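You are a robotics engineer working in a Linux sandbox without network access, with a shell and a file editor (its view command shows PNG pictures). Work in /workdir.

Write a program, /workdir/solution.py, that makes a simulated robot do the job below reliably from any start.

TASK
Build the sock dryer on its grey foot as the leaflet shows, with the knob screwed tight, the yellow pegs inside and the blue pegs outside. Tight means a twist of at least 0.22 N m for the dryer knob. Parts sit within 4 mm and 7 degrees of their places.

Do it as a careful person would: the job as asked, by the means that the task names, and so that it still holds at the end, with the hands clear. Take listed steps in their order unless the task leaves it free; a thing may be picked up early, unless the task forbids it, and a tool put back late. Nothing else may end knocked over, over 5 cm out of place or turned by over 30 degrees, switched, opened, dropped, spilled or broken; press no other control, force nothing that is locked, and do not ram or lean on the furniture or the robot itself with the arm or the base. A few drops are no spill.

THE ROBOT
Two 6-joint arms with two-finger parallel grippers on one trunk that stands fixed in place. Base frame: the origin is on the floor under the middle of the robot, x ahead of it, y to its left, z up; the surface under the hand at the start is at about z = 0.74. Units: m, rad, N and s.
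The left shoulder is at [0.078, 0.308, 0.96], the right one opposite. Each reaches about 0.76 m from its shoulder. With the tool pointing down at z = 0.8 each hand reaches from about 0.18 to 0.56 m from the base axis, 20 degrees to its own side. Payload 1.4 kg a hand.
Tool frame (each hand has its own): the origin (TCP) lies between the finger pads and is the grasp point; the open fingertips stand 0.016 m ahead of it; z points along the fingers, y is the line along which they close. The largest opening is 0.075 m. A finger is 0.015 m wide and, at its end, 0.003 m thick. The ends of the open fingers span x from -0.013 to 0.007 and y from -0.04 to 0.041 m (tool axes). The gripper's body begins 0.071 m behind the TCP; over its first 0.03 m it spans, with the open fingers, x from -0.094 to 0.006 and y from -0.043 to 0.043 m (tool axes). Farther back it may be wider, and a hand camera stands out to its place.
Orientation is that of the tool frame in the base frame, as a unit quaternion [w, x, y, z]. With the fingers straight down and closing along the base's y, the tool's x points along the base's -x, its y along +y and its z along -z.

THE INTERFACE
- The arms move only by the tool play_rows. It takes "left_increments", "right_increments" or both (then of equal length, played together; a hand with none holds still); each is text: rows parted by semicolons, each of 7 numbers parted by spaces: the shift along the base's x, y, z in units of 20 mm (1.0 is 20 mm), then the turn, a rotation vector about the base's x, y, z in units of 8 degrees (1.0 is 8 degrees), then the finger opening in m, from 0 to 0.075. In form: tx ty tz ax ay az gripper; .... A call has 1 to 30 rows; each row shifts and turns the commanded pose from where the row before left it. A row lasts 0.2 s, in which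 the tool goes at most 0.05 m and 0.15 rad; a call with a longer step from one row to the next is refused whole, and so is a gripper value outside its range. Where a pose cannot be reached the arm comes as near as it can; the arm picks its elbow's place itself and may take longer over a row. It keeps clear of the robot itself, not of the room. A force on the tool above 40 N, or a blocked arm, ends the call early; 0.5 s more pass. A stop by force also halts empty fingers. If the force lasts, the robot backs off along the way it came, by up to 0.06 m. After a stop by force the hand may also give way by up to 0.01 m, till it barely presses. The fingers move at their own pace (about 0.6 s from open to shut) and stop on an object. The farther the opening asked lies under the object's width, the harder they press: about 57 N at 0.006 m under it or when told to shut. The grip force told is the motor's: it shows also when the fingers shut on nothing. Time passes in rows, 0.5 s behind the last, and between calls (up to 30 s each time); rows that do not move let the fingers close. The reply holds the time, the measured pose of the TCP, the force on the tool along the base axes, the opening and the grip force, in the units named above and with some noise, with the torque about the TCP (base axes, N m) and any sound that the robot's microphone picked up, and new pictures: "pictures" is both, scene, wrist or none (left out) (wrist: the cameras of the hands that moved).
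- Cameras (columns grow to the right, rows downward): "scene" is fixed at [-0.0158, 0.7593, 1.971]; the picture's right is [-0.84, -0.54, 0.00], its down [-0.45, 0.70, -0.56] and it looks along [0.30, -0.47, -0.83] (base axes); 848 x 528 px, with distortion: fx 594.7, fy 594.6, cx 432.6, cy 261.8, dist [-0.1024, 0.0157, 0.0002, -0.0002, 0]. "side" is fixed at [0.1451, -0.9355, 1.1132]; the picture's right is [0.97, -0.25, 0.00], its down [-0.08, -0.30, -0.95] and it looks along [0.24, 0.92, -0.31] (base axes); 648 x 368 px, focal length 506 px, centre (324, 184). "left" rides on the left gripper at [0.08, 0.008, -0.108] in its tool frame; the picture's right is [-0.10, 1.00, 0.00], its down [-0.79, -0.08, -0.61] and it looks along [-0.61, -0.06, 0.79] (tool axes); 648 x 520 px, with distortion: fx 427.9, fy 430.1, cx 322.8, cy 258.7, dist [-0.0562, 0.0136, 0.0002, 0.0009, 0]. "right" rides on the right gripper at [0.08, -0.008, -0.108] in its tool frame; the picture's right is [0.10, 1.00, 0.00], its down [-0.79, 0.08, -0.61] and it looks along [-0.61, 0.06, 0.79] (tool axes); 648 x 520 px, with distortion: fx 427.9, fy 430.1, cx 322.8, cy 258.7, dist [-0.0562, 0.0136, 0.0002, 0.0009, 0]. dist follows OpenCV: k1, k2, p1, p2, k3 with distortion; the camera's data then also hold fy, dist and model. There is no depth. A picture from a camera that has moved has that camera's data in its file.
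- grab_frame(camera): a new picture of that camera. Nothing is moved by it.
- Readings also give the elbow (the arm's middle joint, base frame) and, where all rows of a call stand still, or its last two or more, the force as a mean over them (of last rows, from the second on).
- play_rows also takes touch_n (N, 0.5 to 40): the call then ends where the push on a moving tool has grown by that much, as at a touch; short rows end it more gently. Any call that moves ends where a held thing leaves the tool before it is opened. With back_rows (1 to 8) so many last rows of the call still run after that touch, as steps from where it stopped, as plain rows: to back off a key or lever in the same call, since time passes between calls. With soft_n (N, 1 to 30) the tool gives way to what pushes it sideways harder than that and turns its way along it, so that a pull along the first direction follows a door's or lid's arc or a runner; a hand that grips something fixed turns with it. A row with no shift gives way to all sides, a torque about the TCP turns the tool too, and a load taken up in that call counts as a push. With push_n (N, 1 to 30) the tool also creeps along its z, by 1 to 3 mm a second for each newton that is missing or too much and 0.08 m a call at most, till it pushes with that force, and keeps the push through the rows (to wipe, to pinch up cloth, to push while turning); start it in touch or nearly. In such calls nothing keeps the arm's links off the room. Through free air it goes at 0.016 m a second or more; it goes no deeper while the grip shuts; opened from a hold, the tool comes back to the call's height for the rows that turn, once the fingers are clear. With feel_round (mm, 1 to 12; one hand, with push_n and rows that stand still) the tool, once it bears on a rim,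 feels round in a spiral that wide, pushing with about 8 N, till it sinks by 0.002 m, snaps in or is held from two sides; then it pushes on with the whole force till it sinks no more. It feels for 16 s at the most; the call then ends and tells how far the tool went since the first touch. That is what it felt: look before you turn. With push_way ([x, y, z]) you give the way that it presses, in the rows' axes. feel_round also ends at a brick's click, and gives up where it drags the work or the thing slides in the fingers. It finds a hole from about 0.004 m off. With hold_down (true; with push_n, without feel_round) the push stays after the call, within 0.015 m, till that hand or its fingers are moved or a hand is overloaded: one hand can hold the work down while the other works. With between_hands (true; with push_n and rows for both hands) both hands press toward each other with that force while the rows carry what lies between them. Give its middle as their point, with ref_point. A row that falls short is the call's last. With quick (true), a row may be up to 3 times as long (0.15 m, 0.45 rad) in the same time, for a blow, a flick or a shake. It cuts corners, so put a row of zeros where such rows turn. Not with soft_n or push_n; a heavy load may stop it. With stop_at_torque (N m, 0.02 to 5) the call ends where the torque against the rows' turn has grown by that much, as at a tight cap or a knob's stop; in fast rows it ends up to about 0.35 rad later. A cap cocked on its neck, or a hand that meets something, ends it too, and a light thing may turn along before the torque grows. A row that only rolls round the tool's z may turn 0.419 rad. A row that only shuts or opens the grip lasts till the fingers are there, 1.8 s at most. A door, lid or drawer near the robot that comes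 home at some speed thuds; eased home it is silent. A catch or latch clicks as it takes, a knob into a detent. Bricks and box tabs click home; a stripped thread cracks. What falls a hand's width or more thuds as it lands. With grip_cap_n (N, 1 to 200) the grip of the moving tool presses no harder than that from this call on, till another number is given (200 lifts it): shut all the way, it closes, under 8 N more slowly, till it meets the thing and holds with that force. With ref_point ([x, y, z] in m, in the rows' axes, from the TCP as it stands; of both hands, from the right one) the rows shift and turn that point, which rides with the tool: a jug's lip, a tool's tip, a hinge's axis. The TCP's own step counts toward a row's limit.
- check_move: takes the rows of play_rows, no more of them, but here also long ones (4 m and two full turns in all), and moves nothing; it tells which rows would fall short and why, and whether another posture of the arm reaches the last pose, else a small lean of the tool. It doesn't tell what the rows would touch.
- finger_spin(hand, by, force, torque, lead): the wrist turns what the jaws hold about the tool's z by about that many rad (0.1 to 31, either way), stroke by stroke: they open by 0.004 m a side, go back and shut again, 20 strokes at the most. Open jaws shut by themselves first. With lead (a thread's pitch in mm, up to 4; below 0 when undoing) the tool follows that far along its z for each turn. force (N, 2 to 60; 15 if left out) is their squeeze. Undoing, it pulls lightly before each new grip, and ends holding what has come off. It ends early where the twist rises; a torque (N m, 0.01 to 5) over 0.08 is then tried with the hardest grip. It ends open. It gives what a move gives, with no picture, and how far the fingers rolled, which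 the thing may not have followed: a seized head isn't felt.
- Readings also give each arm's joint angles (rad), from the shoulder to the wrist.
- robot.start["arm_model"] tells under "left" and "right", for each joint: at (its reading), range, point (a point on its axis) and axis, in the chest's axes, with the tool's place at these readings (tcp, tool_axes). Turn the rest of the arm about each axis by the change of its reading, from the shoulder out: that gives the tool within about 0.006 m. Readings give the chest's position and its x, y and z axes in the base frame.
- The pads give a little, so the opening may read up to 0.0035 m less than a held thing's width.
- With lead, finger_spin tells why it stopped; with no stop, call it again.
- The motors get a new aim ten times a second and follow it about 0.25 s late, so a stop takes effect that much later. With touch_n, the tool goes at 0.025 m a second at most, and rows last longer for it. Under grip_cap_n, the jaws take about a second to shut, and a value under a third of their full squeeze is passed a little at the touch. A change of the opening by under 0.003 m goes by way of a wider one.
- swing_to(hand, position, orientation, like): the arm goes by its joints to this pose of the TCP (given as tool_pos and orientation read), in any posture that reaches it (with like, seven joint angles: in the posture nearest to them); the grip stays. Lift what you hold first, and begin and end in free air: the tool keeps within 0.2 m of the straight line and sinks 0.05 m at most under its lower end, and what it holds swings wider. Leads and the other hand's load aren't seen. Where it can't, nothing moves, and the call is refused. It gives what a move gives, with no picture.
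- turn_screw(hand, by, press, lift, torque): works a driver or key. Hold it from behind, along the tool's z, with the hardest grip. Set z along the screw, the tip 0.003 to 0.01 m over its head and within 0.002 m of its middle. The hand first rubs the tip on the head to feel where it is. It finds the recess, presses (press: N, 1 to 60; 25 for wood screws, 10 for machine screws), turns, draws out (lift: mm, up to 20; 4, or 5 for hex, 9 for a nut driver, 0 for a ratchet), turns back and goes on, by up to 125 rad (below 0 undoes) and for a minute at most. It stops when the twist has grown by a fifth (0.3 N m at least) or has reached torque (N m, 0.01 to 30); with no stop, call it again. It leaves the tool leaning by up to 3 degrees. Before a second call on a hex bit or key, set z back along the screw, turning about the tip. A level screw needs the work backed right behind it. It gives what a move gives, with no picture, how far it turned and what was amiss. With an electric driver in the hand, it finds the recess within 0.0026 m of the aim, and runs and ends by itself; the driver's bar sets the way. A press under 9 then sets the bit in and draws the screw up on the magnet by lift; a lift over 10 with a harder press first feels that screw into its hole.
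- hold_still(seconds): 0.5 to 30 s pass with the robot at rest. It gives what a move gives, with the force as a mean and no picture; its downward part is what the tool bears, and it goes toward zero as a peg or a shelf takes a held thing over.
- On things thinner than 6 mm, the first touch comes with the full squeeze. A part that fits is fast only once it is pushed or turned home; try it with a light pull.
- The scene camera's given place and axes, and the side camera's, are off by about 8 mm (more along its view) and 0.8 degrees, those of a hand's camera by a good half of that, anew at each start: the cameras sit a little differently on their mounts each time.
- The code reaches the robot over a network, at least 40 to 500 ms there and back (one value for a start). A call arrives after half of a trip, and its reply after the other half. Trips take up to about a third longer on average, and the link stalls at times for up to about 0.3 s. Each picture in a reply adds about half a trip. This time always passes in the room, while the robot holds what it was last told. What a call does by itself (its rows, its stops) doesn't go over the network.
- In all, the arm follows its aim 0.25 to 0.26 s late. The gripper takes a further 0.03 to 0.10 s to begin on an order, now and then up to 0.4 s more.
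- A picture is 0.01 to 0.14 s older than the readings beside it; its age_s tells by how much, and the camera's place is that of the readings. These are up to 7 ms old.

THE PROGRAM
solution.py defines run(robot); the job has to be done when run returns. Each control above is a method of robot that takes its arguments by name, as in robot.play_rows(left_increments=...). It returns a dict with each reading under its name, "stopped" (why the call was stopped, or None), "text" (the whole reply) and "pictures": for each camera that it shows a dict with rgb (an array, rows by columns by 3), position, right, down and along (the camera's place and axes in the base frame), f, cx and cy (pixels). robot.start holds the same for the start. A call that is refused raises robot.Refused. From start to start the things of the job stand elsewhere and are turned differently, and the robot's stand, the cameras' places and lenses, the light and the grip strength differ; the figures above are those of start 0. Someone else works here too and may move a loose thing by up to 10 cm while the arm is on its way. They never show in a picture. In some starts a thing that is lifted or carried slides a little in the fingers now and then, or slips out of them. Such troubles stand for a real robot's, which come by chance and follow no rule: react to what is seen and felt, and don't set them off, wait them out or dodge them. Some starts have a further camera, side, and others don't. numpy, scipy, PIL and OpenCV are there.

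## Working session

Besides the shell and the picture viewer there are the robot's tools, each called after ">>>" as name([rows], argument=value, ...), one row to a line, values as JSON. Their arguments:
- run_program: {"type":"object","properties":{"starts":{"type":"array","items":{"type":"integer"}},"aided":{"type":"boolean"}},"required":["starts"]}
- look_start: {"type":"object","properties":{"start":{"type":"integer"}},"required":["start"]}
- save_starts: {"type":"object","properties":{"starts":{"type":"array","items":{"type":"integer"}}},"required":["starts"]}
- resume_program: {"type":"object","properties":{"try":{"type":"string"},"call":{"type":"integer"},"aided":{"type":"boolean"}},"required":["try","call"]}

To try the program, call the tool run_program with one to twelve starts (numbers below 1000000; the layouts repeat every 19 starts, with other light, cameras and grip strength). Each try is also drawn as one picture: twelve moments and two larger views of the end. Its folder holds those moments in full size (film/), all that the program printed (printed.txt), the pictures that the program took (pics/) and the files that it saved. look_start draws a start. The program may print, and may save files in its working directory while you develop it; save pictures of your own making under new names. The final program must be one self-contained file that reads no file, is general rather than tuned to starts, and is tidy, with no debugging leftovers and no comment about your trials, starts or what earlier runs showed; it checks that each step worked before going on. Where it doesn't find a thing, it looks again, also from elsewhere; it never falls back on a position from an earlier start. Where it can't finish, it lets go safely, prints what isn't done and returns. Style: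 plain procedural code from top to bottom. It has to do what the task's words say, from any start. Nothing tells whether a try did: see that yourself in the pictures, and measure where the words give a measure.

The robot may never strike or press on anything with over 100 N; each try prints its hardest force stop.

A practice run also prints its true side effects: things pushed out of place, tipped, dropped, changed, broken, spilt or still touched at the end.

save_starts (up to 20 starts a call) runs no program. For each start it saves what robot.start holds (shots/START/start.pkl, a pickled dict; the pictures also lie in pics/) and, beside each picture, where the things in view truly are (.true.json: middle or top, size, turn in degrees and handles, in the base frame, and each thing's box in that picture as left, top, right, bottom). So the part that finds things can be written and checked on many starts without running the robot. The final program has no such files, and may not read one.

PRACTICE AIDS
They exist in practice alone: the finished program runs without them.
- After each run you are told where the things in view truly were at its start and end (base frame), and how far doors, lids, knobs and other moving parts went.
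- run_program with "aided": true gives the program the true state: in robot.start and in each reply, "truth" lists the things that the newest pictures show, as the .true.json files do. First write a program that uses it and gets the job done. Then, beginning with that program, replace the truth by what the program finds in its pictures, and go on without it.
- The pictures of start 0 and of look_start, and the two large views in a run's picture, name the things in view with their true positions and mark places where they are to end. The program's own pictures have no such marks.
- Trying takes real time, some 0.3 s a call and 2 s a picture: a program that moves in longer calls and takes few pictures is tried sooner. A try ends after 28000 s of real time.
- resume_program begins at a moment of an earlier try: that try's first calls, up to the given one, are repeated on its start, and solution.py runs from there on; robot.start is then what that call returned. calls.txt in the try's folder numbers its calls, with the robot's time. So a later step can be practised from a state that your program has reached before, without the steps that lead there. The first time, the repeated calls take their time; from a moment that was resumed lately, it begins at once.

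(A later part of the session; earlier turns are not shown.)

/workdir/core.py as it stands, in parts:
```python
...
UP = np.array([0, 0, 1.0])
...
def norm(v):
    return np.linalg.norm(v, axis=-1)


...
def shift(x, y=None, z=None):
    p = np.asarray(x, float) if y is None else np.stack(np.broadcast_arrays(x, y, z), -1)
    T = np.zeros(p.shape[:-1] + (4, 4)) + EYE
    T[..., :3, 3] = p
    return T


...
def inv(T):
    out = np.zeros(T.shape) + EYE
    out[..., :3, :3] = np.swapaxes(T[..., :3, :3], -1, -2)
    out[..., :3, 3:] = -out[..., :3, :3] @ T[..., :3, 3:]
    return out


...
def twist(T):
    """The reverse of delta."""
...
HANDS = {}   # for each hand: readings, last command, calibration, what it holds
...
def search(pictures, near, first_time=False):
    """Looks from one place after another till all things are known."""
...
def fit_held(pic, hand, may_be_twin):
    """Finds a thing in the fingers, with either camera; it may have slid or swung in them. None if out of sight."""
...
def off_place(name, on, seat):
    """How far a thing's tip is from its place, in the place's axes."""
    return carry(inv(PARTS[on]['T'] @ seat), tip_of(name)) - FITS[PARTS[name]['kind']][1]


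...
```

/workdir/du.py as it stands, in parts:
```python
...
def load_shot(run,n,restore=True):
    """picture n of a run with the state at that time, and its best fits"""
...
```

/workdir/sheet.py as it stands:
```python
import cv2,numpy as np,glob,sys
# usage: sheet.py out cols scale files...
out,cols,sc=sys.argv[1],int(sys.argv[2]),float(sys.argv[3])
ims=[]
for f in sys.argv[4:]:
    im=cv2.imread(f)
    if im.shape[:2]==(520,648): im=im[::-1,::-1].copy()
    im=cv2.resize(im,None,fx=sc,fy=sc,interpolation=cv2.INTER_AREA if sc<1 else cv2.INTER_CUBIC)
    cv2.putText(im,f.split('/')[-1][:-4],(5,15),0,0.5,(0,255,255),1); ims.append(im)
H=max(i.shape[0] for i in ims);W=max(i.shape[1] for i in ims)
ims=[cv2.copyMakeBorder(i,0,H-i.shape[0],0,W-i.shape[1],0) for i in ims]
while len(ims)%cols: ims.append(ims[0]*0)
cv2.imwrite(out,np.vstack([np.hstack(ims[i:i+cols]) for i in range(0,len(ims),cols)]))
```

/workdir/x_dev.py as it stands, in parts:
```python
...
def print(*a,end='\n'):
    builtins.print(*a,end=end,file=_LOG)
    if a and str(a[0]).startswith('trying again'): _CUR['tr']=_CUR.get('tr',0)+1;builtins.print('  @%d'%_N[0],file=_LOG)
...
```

View /workdir/v/a.png

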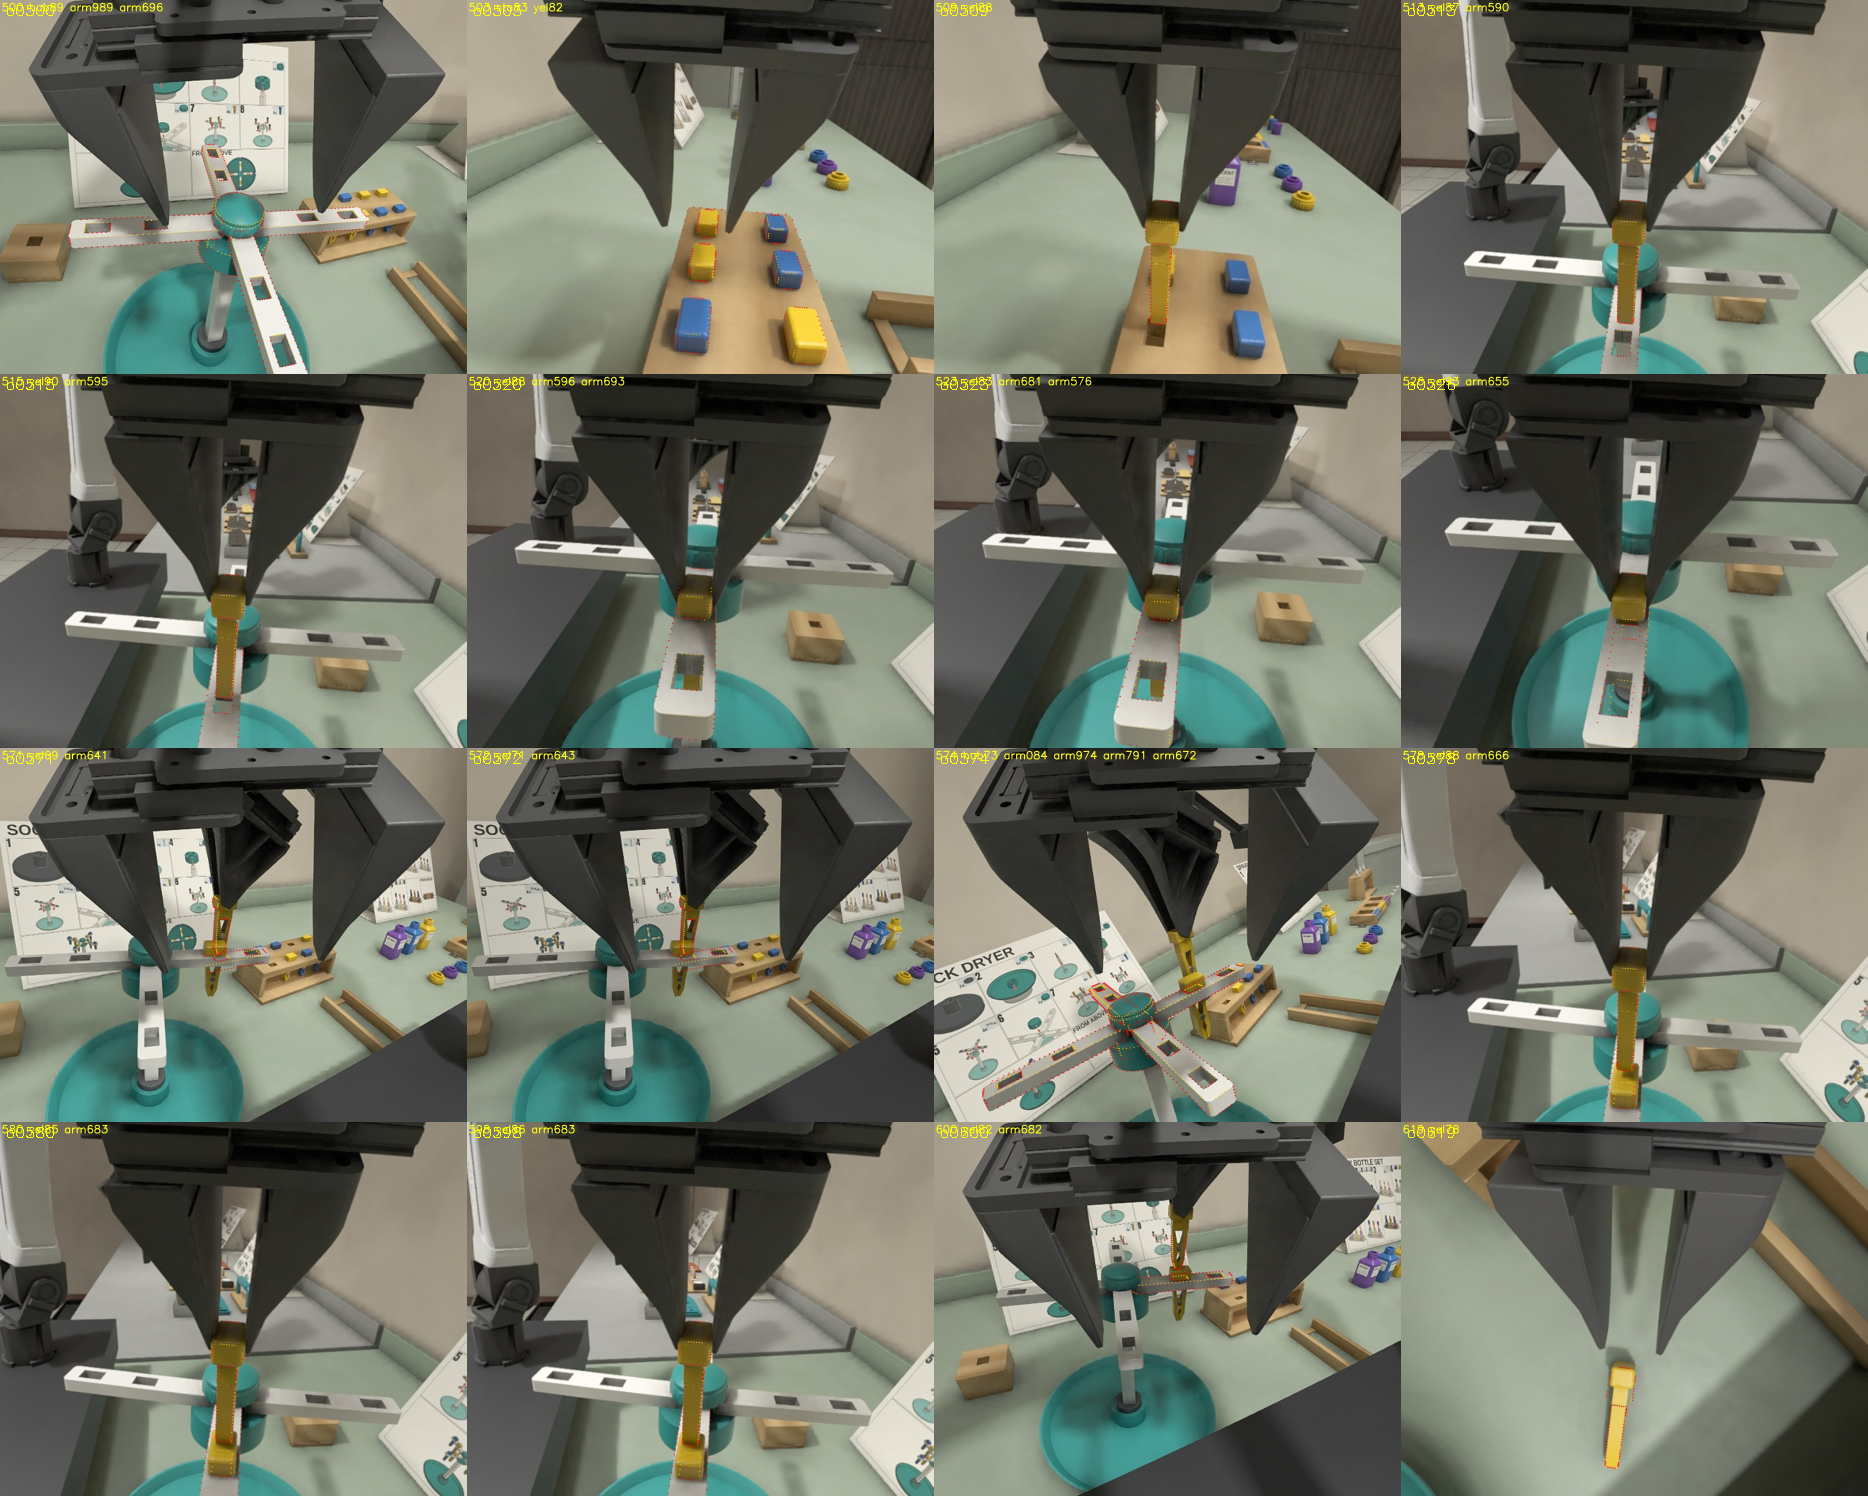

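```bash
cd /workdir; cat > t125.py <<'E'
from du import *
import core,sys
K=np.array([1e3,1e3,1e3,57,57,57]);R=[]
for s in range(142,154):
    run='031_start%d'%s;d='runs/'+run
    for f in sorted(glob.glob(d+'/f0[4-8]*.pkl')):
        D=pickle.load(open(f,'rb'));n=D['pic']['n'];H,A=D['snap'];H=H[D['pic']['hand']]
        if not H['holds'] or H['holds'][:3] not in('yel','blu') or not H['place'] or s==148 and n>530: continue
        p,F=load_shot(run,n);name=H['holds'];h=off_place(name,*H['place'])[2]
        if h>.02: continue
        G=HANDS[p['hand']]['grasp'];r=fit_held(p,p['hand'],False)
        if r is None: R.append((0,s,n,'none'));continue
        e=twist(inv(shift(UP*.008))@inv(p['tool'])@r['T']@inv(G)@shift(UP*.008))*K
        R.append((norm(e),s,n,'h %.1f m %.2f n%d shown %d'%(h*1e3,r['match'],r['count'],r['shown']),e.round()))
R.sort(key=lambda r:-r[0]);print(len(R),'none',sum(r[3]=='none' for r in R),'median',np.median([r[0] for r in R]))
for r in R[:16]: print(*r[1:])
print(sorted(r[3].split(' m ')[1][:4] for r in R if r[3]!='none')[:12])
E
python t125.py; for s in 142 143 144 145 146 147 149 150 151 152 153; do echo $s $(grep -o "trying again.*" runs/031_start$s/log.txt | cut -c14- | tr '\n' ';') pecks: $(grep -c "peck post" runs/031_start$s/log.txt) twist $(grep "stroke" runs/031_start$s/log.txt | tail -1 | awk '{print $3}'); done; grep -h "SLID \(yel\|blu\)" runs/031_start1{4[2-79],5*}/log.txt runs/030*/log.txt | grep -o "[a-z ]*\[.*" | cut -c1-150 | head -20
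```

```text
92 none 0 median 0.7301399315571893
148 526 h 17.9 m 0.93 n16 shown 22 [ -3.   0.  11.  -0. -25.   0.]
148 523 h 6.5 m 0.83 n21 shown 34 [ -2.  -0.  -0.  -0. -14.  -0.]
148 520 h -1.6 m 0.88 n23 shown 35 [ 5. -1. -9.  0. -8. -0.]
146 690 h -1.0 m 0.94 n50 shown 58 [-3.  0.  6.  0.  5. -0.]
145 743 h -1.7 m 0.89 n13 shown 22 [-1. -0. -0.  0.  4. -0.]
150 700 h -1.2 m 0.81 n54 shown 83 [ 1.  0.  2. -0. -2.  0.]
153 686 h -1.2 m 0.93 n15 shown 23 [-0. -0. -0.  0.  3. -0.]
152 671 h -1.9 m 0.87 n55 shown 71 [ 1.  0.  2. -0. -2.  0.]
145 713 h -1.0 m 0.82 n51 shown 69 [ 1.  0.  2. -0. -2.  0.]
143 634 h -0.8 m 0.95 n14 shown 22 [-1. -0. -0.  0.  3. -0.]
151 622 h -0.9 m 0.81 n58 shown 90 [ 1. -0. -2. -0. -1. -0.]
143 499 h 0.2 m 0.89 n18 shown 27 [-1.  0.  0. -0.  2.  0.]
150 639 h -1.6 m 0.84 n59 shown 89 [ 1. -0. -2.  0. -1. -0.]
153 591 h 1.4 m 0.86 n20 shown 31 [-0. -0.  0.  0.  2. -0.]
151 560 h 0.0 m 0.92 n59 shown 79 [-0.  0.  2. -0. -1. -0.]
152 645 h -0.3 m 0.82 n15 shown 25 [-0. -0.  0. -0.  2. -0.]
['0.62', '0.68', '0.72', '0.80', '0.81', '0.81', '0.81', '0.82', '0.82', '0.82', '0.82', '0.83']
142 the arm2 sits otherwise in the fingers than thought; pecks: 1 twist 0.46
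143 pecks: 1 twist 0.46
144 the arm1 is not where it was; could not grip the arm3; the arm3 is not where it was; pecks: 2 twist 0.47
145 the dish slipped out of the left hand; could not grip the blue4; pecks: 1 twist 0.55
146 the hub is not where it was; pecks: 2 twist 0.46
147 the arm1 is not where it was; pecks: 1 twist 0.48
149 could not grip the foot; could not grip the dish; pecks: 2 twist 0.52
150 could not grip the arm3; pecks: 2 twist 0.47
151 the knob is not where it was; the foot slipped out of the left hand; pecks: 1 twist 0.46
152 stopped on the way: the arm fell short; stopped on the way: the arm fell short; pecks: 1 twist 0.46
153 the post does not go in; the arm1 sits otherwise in the fingers than thought; pecks: 3 twist 0.49
  push    [-2.6  1.3 -1.4] [1. 1. 2.]  SLID blue4 [-1. -0. -0.  0.  4. -0.] 88
 [ 2. -0. -3. -0. -2.  0.] 83
  push    [-2.5 -0.9 -0.9] [-1.  4.  3.]  SLID blue5 [-3.  0.  6.  0.  5. -0.] 93
```

```bash
cd /workdir && grep -v "# DEBUG" src/50_find.py | awk '/^def (covers_for|new_name|missing|forget|is_vacant|search|next_to_see|free_hands)/{f=1} /^def /&&!/^def (covers_for|new_name|missing|forget|is_vacant|search|next_to_see|free_hands)/{f=0} f'; grep -n "lost" src/*.py | grep -v DEBUG | cut -c1-170; grep -v "# DEBUG" src/40_room.py | awk '/^def (travel|park|make_way)\(/{f=1} /^def /&&!/^def (travel|park|make_way)\(/{f=0} f'; sed -n '/^52[6-9] /p' runs/031_start148/texts.txt | cut -c1-260
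```

```text
def covers_for(pic, middle, size, leave_out=(), margin=0.8 * MM):
    """All that may hide a thing of this size from the camera."""
    eye = pic['T'][:3, 3]
    way = middle - eye
    covers = own_covers(pic) + [(gripper_solids(pic['other_width']), pic['other_tool'], 0.003)]
    for name, part in PARTS.items():
        to = middle_of(part) - eye
        along = np.clip(to @ way / (way @ way), 0, 1)
        if name not in leave_out and norm(to - along * way) < part['model']['size'] + size + 0.005:
            covers.append((part['model']['solids'], part['T'], margin))
    return covers


def new_name(kind):
    return kind if WANTED[kind] == 1 else next(kind + str(k) for k in range(9) if kind + str(k) not in PARTS)


def missing():
    return [kind for kind, wanted in WANTED.items() if len(names_of(kind)) < wanted and kind not in STATE['absent']]


def forget(name):
    for other in [other for other, part in PARTS.items() if part['on'] == name]:
        forget(other)
    del PARTS[name]


def is_vacant(kind, point):
    return all(norm(middle_of(PARTS[name]) - point) > 0.03 for name in names_of(kind))


def free_hands():
    return [hand for hand in SIDE if not HANDS[hand]['holds']]


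def next_to_see(pictures, kind, near, tried):
    """Points round the likeliest place of a missing thing: where its colour shows, or where no picture has looked."""
    colours, height, _ = CUES[kind]
    amount, count = from_above(pictures, colours, TABLE + height)
    points = np.dstack([GRID, np.full(count.shape, TABLE + height)])
    bare = clearance((points.reshape(-1, 1, 3) + UP * 0.004, np.zeros(1))).reshape(count.shape) > 0.004
    bare &= (GRID[..., 0] > 0.165) & (GRID[..., 0] < 0.76) & (np.abs(GRID[..., 1]) < 0.56)
    if TEAL in colours and 'dish' in PARTS:
        amount *= np.where(norm(GRID - PARTS['dish']['T'][:2, 3]) < 0.125, 0.05, 1)
    interest = cv2.GaussianBlur(bare * (amount * 5 + (count == 0)), (0, 0), 0.04 / CELL)
    interest *= 1 / (1 + (norm(GRID - near[:2]) / (0.6 if near[2] == 0 else 0.12)) ** 2)
    for place in tried:
        interest *= 1 - 0.9 * np.exp(-0.5 * (norm(GRID - place) / 0.06) ** 2)
    tried.append(GRID.reshape(-1, 2)[interest.argmax()])
    return points[::3, ::3][(bare & (norm(GRID - tried[-1]) < 0.09))[::3, ::3]]


def search(pictures, near, first_time=False):
    """Looks from one place after another till all things are known."""
    tried = []
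    for attempt in range(12):
        if pictures:
            discover_all(pictures, 0.65 if attempt < 3 else 0.55 if attempt < 7 else 0.47, first_time)
        for kind in missing() if attempt in (2, 4, 7, 11) and not first_time else []:
            if kind in MAY_LEAN:
                discover_leaning(pictures, kind)
        if not missing():
            return
        try:
            pictures.append(picture_of(next_to_see(pictures, missing()[0], near, tried), 0.24, 0.4))
        except Trouble as trouble:
            print('looking elsewhere:', trouble)
    print('not found so far:', ', '.join(missing()))
    STATE['absent'] += [kind for kind in missing() if kind in ('rack', 'leaflet')]


src/20_move.py:71:    STATE.update(robot=robot, sightings=[], absent=[], lost=(None, None), lost_at=np.array([0.35, 0, 0]),
src/50_find.py:449:    search([place_camera(pic) for pic in pictures], STATE['lost_at'], True)
src/70_handle.py:74:    look_for_lost([whole, *pictures])
src/70_handle.py:122:    STATE.update(lost=(name, PARTS[name]), lost_at=middle_of(PARTS[name]))
src/70_handle.py:127:    """Looks whether a lost part sits in a hole; till the pictures tell, the hands keep clear as if it did."""
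src/70_handle.py:150:def look_for_lost(pictures=()):
src/70_handle.py:151:    """Looks for what is missing: first in the holes that the part lost last came from or was going to."""
src/70_handle.py:152:    name, part = STATE['lost']
src/70_handle.py:157:            if norm(middle - STATE['lost_at']) < 0.09 and is_vacant(part['kind'], middle):
src/70_handle.py:159:    search(list(pictures), STATE['lost_at'])
src/80_job.py:151:        look_for_lost()
src/80_job.py:184:        look_for_lost()
src/80_job.py:207:        look_for_lost()
src/80_job.py:276:    """After a trouble: the hands back off, what is lost is looked for, and a grip that keeps failing is given up."""
src/80_job.py:284:        look_for_lost()
def travel(hand, T, may_park=True):
    """Takes the tool to the pose T by a free way; an idle hand that is in the way is parked first."""
    goal, other = joints_for(hand, T), OTHER[hand]
    if slack(goal) < 0:
        raise Trouble('out of reach')
    may_park = may_park and not HANDS[other]['holds'] and not parked(other)
    corners = None
    if not may_park or gap_to_other_hand(hand, present_balls(hand, goal)) > 0.012:
        corners = route(hand, goal, 0.022)
    if corners is None and may_park:
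        park(other)
    if corners is None and travel_gap(hand, goal) < -0.007:
        raise Trouble('no room at the goal')
    for margin in (0.022, 0.012, 0.005):
        corners = corners or route(hand, goal, margin)
    if corners is None:
        raise Trouble('no free way')
    legs = [paced(hand, leg, 0.026 if HANDS[hand]['holds'] else 0.036) for leg in zip(corners, corners[1:])]
    stopped = follow({hand: np.vstack([np.vstack([leg, leg[-1]]) for leg in legs])})
    if stopped:
        raise Trouble('stopped on the way: %s' % stopped)
    revise_command(hand)


def make_way(hand, path):
    """Parks the other hand if it is idle and the path leads toward it."""
    gaps = gap_to_other_hand(hand, present_balls(hand, np.array(path)))
    if gaps.min() < min(0.02, gaps[0] - 0.001) and not HANDS[OTHER[hand]]['holds']:
        park(OTHER[hand])


def park(hand):
    if not parked(hand):
        travel(hand, HOME[hand], may_park=False)
526 grab_frame {'camera': 'right'} taken
527 play_rows {'pictures': 'none', 'right_increments': 6} clock: 999.5 | left_tool_pos: [0.2417, 0.4596, 0.9677] | left_orientation: [0.009, -0.316, 0.949, -0.002] | left_ft_force: [0.5, -0.4, 0.1] | left_torque: [-0.01, -0.01, 0.01] | left_gripper_width: 0.07
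528 play_rows {'pictures': 'none', 'right_increments': 6} clock: 1001.3 | left_tool_pos: [0.2417, 0.4595, 0.9677] | left_orientation: [0.009, -0.316, 0.949, -0.002] | left_ft_force: [1.3, 0.0, -1.3] | left_torque: [0.05, -0.02, -0.01] | left_gripper_width: 0.0
529 play_rows {'pictures': 'none', 'right_increments': 28} clock: 1007.6 | left_tool_pos: [0.2419, 0.4593, 0.9676] | left_orientation: [0.01, -0.316, 0.949, -0.001] | left_ft_force: [-0.7, -1.1, -0.9] | left_torque: [-0.01, 0.03, 0.01] | left_gripper_width: 0.
```

```bash
cd /workdir && python - <<'E'
import re
for run,rng in (('148',range(623,631)),('148',range(946,954)),('148',range(1304,1312))):
    for l in open('runs/031_start%s/texts.txt'%run):
        n=int(l.split()[0])
        if n in rng and 'play' in l[:20]:
            g=lambda k:re.search('right_'+k+r': ([^|]*)',l)[1]
            print(n,g('tool_pos'),g('ft_force'),g('gripper_width'),g('finger_force'))
    print()
E
grep -B3 -A2 "could not grip" runs/031_start1{45,49,50,44}/log.txt | cut -c15-150 | head -50; ls runs/031_start148/o09[345]* runs/031_start148/o13[01]*; python sheet.py v/a.png 3 0.5 runs/031_start148/o0622.jpg $(ls runs/031_start148/o094[3-9]*.jpg | head -1) $(ls runs/031_start148/o130[0-9]*.jpg | tail -1); grep -v "# DEBUG" src/60_plan.py | sed -n 1,100p
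```

```text
623 [0.2755, -0.2034, 0.8003]  [1.0, 0.3, 1.8]  0.0259  0.1 
624 [0.2707, -0.198, 0.7864]  [-0.3, 0.4, 0.3]  0.0259  0.0 
625 [0.2733, -0.1968, 0.7866]  [0.1, -0.7, -0.3]  0.0259  0.0 
626 [0.2706, -0.1969, 0.7863]  [2.2, -0.4, -0.1]  0.0259  0.0 
627 [0.2707, -0.1969, 0.7863]  [0.7, -0.4, -0.1]  0.0003  42.0 
628 [0.2708, -0.1973, 0.7863]  [0.6, -0.2, -1.2]  0.0003  41.9 
629 [0.2708, -0.1972, 0.7863]  [0.2, 0.0, -1.2]  0.0257  0.0 
630 [0.2847, -0.2166, 0.8232]  [-1.4, 1.3, -1.6]  0.0257  0.0 

946 [0.2734, -0.2034, 0.8227]  [0.1, -0.6, 1.1]  0.026  0.1 
948 [0.2742, -0.2023, 0.8021]  [-1.0, 0.3, 0.0]  0.026  0.0 
949 [0.2694, -0.1971, 0.7867]  [-0.1, -0.7, 2.4]  0.026  0.2 
950 [0.2694, -0.1966, 0.7859]  [0.4, -0.4, 0.2]  0.0  41.5 
951 [0.2695, -0.1972, 0.786]  [-1.4, 0.3, 0.7]  0.0  41.6 
952 [0.2703, -0.1964, 0.7855]  [0.9, -0.1, -1.8]  0.026  0.0 
953 [0.2773, -0.2068, 0.828]  [-0.3, 0.2, -1.5]  0.026  0.0 

1304 [0.2751, -0.2059, 0.8024]  [-0.6, 0.3, 0.4]  0.0258  0.1 
1305 [0.2739, -0.2049, 0.8022]  [0.3, 0.5, 0.1]  0.0258  0.1 
1306 [0.2703, -0.2002, 0.7863]  [1.6, -0.7, -0.4]  0.0258  0.1 
1307 [0.2701, -0.1986, 0.787]  [-0.4, -0.9, -1.3]  0.0258  0.0 
1308 [0.2702, -0.1987, 0.7871]  [1.0, 0.3, -1.5]  0.0  41.8 
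1309 [0.2703, -0.199, 0.787]  [0.4, 0.1, -1.1]  0.0  41.5 
1310 [0.2701, -0.1995, 0.7874]  [-1.6, 0.3, -0.8]  0.0261  0.0 
1311 [0.2791, -0.2106, 0.8296]  [0.0, 0.3, -2.3]  0.0261  0.0 

145/log.txt-    check blue5 88 87 [-0.2  0.6 -0.1]
145/log.txt-== step blue 3 call 679 pics 129 cpu 89
145/log.txt-take blue4 right 1.5
145/log.txt:trying again: could not grip the blue4
145/log.txt-  @689
145/log.txt-take blue2 right 1.6

149/log.txt-aside arm2 right 0.5
149/log.txt-  SLID arm2 [ 3.  0.  7. -1. -1.  1.] 79
149/log.txt-  [75 row 1 (row 1: joint 4 at its end (1 is at the shoulder); short by 0.031 m and 0.087 rad)]
149/log.txt:trying again: could not grip the foot
149/log.txt-  @80
149/log.txt-== step dish 1 call 103 pics 20 cpu 30
149/log.txt-take dish left 0.3
149/log.txt:trying again: could not grip the dish
149/log.txt-  @113
149/log.txt-take dish left 0.3

150/log.txt-    check arm2 81 65 [-0.3 -0.1 -0. ]
150/log.txt-== step arm 4 call 288 pics 70 cpu 77
150/log.txt-take arm3 left 2.1
150/log.txt:trying again: could not grip the arm3
150/log.txt-  @298
150/log.txt-take arm3 left 2.5

144/log.txt-aside arm3 right 5.7
144/log.txt-  [322 row 4 (row 4: the arm would meet the robot's body; short by 0.004 m and 0.0 rad)]
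144/log.txt-  [323 row 1 (row 1: the arm would meet the robot's body; short by 0.008 m and 0.017 rad)]
144/log.txt:trying again: could not grip the arm3
144/log.txt-  @326
144/log.txt-aside arm3 right 5.8
runs/031_start148/o0930.jpg
runs/031_start148/o0932.jpg
runs/031_start148/o0934.jpg
runs/031_start148/o0936.jpg
runs/031_start148/o0938.jpg
runs/031_start148/o0940.jpg
runs/031_start148/o0942.jpg
runs/031_start148/o0947.jpg
runs/031_start148/o0956.jpg
runs/031_start148/o1303.jpg
runs/031_start148/o1314.jpg


# ---------------------------------------------------------------- choosing grips

STANDOFF = 0.045
FINGER_GAP = 0.006
HOVER = 0.016
STROKE = 110 * DEG
LINE_OF_SIGHT = np.linspace([0.08, 0, -0.107], [0, 0, STANDOFF], 8)
AWKWARD = 5.0   # the cost of a grip across the corners; it only serves to move a thing to a better spot


def grips_about(centre, closing, width, depths, cost=0.0, placing=True, step=10):
    """Grips from all round one closing line, as rows: tool pose in the part's frame, width, cost, fit for placing."""
    y = np.array(closing, float)
    down = unit(y * y[2] - UP) if abs(y[2]) < 0.99 else np.array([0, 1.0, 0])
    rows = []
    for angle in np.arange(0, 360, step) * DEG:
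        z = np.cos(angle) * down + np.sin(angle) * np.cross(down, y)
        rows += [(frame(np.cross(y, z), y, z, (centre - depth * z) * MM), width * MM, cost + 0.04 * depth, placing)
                 for depth in depths]
    return rows


def low_grips(kind, rests, spots):
    """Grips from all sides for a lying thing, the fingertips just above the floor. Only square ones are firm."""
    pad = np.mgrid[-5:6:5, -37:38, 8:15:3].reshape(3, -1).T * MM
    rows = []
    for rest, spot, yaw, lean in itertools.product(rests, spots, range(0, 360, 15), (-30, 0, 25, 40, 50)):
        T = pointing(carry(rest, spot * MM) * [1, 1, 0], yaw * DEG, lean * DEG) @ shift(-UP * 0.01)
        centres, radii = gripper_balls(T, 0)
        T = inv(rest) @ shift(UP * (0.0028 - (centres[:, 2] - radii)[FINGER_SIDES != 0].min())) @ T
        across = pad[block_distance(MODELS[kind]['blocks'], carry(T, pad)) < 0, 1]
        if len(across) > 30 and np.ptp(across) < 0.064:
            cost = AWKWARD + 30 * np.ptp(across) if yaw % 180 else 0.8
            rows.append((T @ shift(0, (across.min() + across.max()) / 2, 0), np.ptp(across) + 0.002, cost, False))
    return rows


def list_grips(kind):
    X, Y = np.eye(3)[:2]
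    all_round = turns(24)[:, :3, 0]
    if kind == 'foot':
        return [g for y in all_round for g in grips_about(UP * 35, y, 34, [7])]
    if kind == 'dish':
        return [g for y in all_round for g in grips_about(UP * 16, y, 46.3, [7])]
    if kind == 'knob':
        return [g for y in all_round for g in grips_about(UP * 9, y, 40, [11.5, 13])]
    if kind == 'hub':
        return ([g for y in all_round for g in grips_about(UP * 12, y, 56, [7, 12])] +
                [g for x in all_round[3::6] for s in (1, -1)
                 for g in grips_about(UP * 11 + 20 * x, s * UP, 22, [9], 1, False, 15)])
    if kind == 'post':
        return [g for y in (X, Y, -X, -Y) for z, cost in ((166, 0), (150, 0.3), (105, 0.5), (50, 0.8))
                for g in grips_about(UP * z, y, 16, [4, 11], cost, step=6)]
    if kind == 'arm':
        return ([g for x in (14, 24, 34, 47, 64, 85) for s in (1, -1)
                 for g in grips_about(X * x + UP * 5, s * Y, 18, [6, 10, 13], 0.012 * abs(x - 26))] +
                [g for x, cost in ((14, 0.1), (25, 0), (64, 0), (96, 0.4)) for s in (1, -1)
                 for g in grips_about(X * x + UP * 5, s * UP, 10, [9.5, 13], cost, False)] +
                [g for x in (14, 26, 64, 97) for s in (1, -1) for roll in (-77, -66, -46, -35, -20, 20, 35, 46, 66, 77)
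                 for g in grips_about(X * x + UP * 5, s * turn(0, roll * DEG)[:3, 1], 19.5 if abs(roll) < 50 else 14,
                                      [8, 11] if abs(roll) < 50 else [12, 16], AWKWARD, False, 15)] +
                low_grips(kind, np.array(rests_of(kind))[[0, 2, 4, 8]], [X * x + UP * 5 for x in (28, 62, 94)]))
    return ([g for z in (7, 8.5, 10) for s in (1, -1)
             for g in grips_about(UP * z, s * X, 22, [10, 13], 0.15 * (z - 7), step=5)] +
            [g for z in (7, 8.5) for s in (1, -1) for g in grips_about(UP * z, s * Y, 14, [10, 13], 0.15 * (z - 7))] +
            [g for y, width in ((X, 15.5), (-X, 15.5), (Y, 9), (-Y, 9)) for z in (-8, -30)
             for g in grips_about(UP * z, y, width - (z < -20) * abs(y[0]) * 2.5, [8, 13], 0.6, False, 15)] +
            low_grips(kind, rests_of(kind)[::2], [UP * z for z in (6, -8, -24, -38)]))


# For each kind: how deep it goes into its place, the point that goes in first, and the tool's best lean for that.
FITS = dict(foot=(0, (0, 0, 0), 0), dish=(0.0335, (0, 0, 0), 5), post=(0.036, (0, 0, 0), 12),
            hub=(0.041, (0, 0, 0), 15),
            arm=(0.02, (0, 0, -0.02), 15), knob=(0.009, (0, 0, 0), 20),
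            yellow=(0.052, (0, 0, -0.052), 25), blue=(0.052, (0, 0, -0.052), 25))


def grips(kind):
    """The grips that leave the fingers clear of the part itself."""
    model = MODELS[kind]
    if 'grips' not in model:
        poses, widths, costs, placing = (np.array(values) for values in zip(*list_grips(kind)))
        clear = np.min([gap_to(gripper_balls(poses @ shift(-UP * back), widths + 2 * FINGER_GAP), model, EYE)
                        for back in (0, 0.02, STANDOFF)], 0) > 0.0018
        lean = np.arctan2(-poses[:, 2, 0], -poses[:, 2, 2]) / DEG
        placing &= (lean > -25) & (lean < 66)
        extra = np.where(placing, 0.5 * ((lean - FITS[kind][2]) / 25) ** 2, np.inf)
        model['grips'] = dict(pose=poses[clear], width=widths[clear], cost=costs[clear], placing=extra[clear],
                              firm=np.where(costs < AWKWARD, costs, np.inf)[clear])
    return model['grips']


def reach_cost(hand, poses):
    """poses: for each choice, the key poses of the tool. Gives the cost of reaching them, and the joint angles."""
    q = joints_for(hand, poses, 2)
    room = slack(q).min(-1)
    return np.where(room > 0.05, 4 * np.maximum(0.3 - room, 0), np.inf), q
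```

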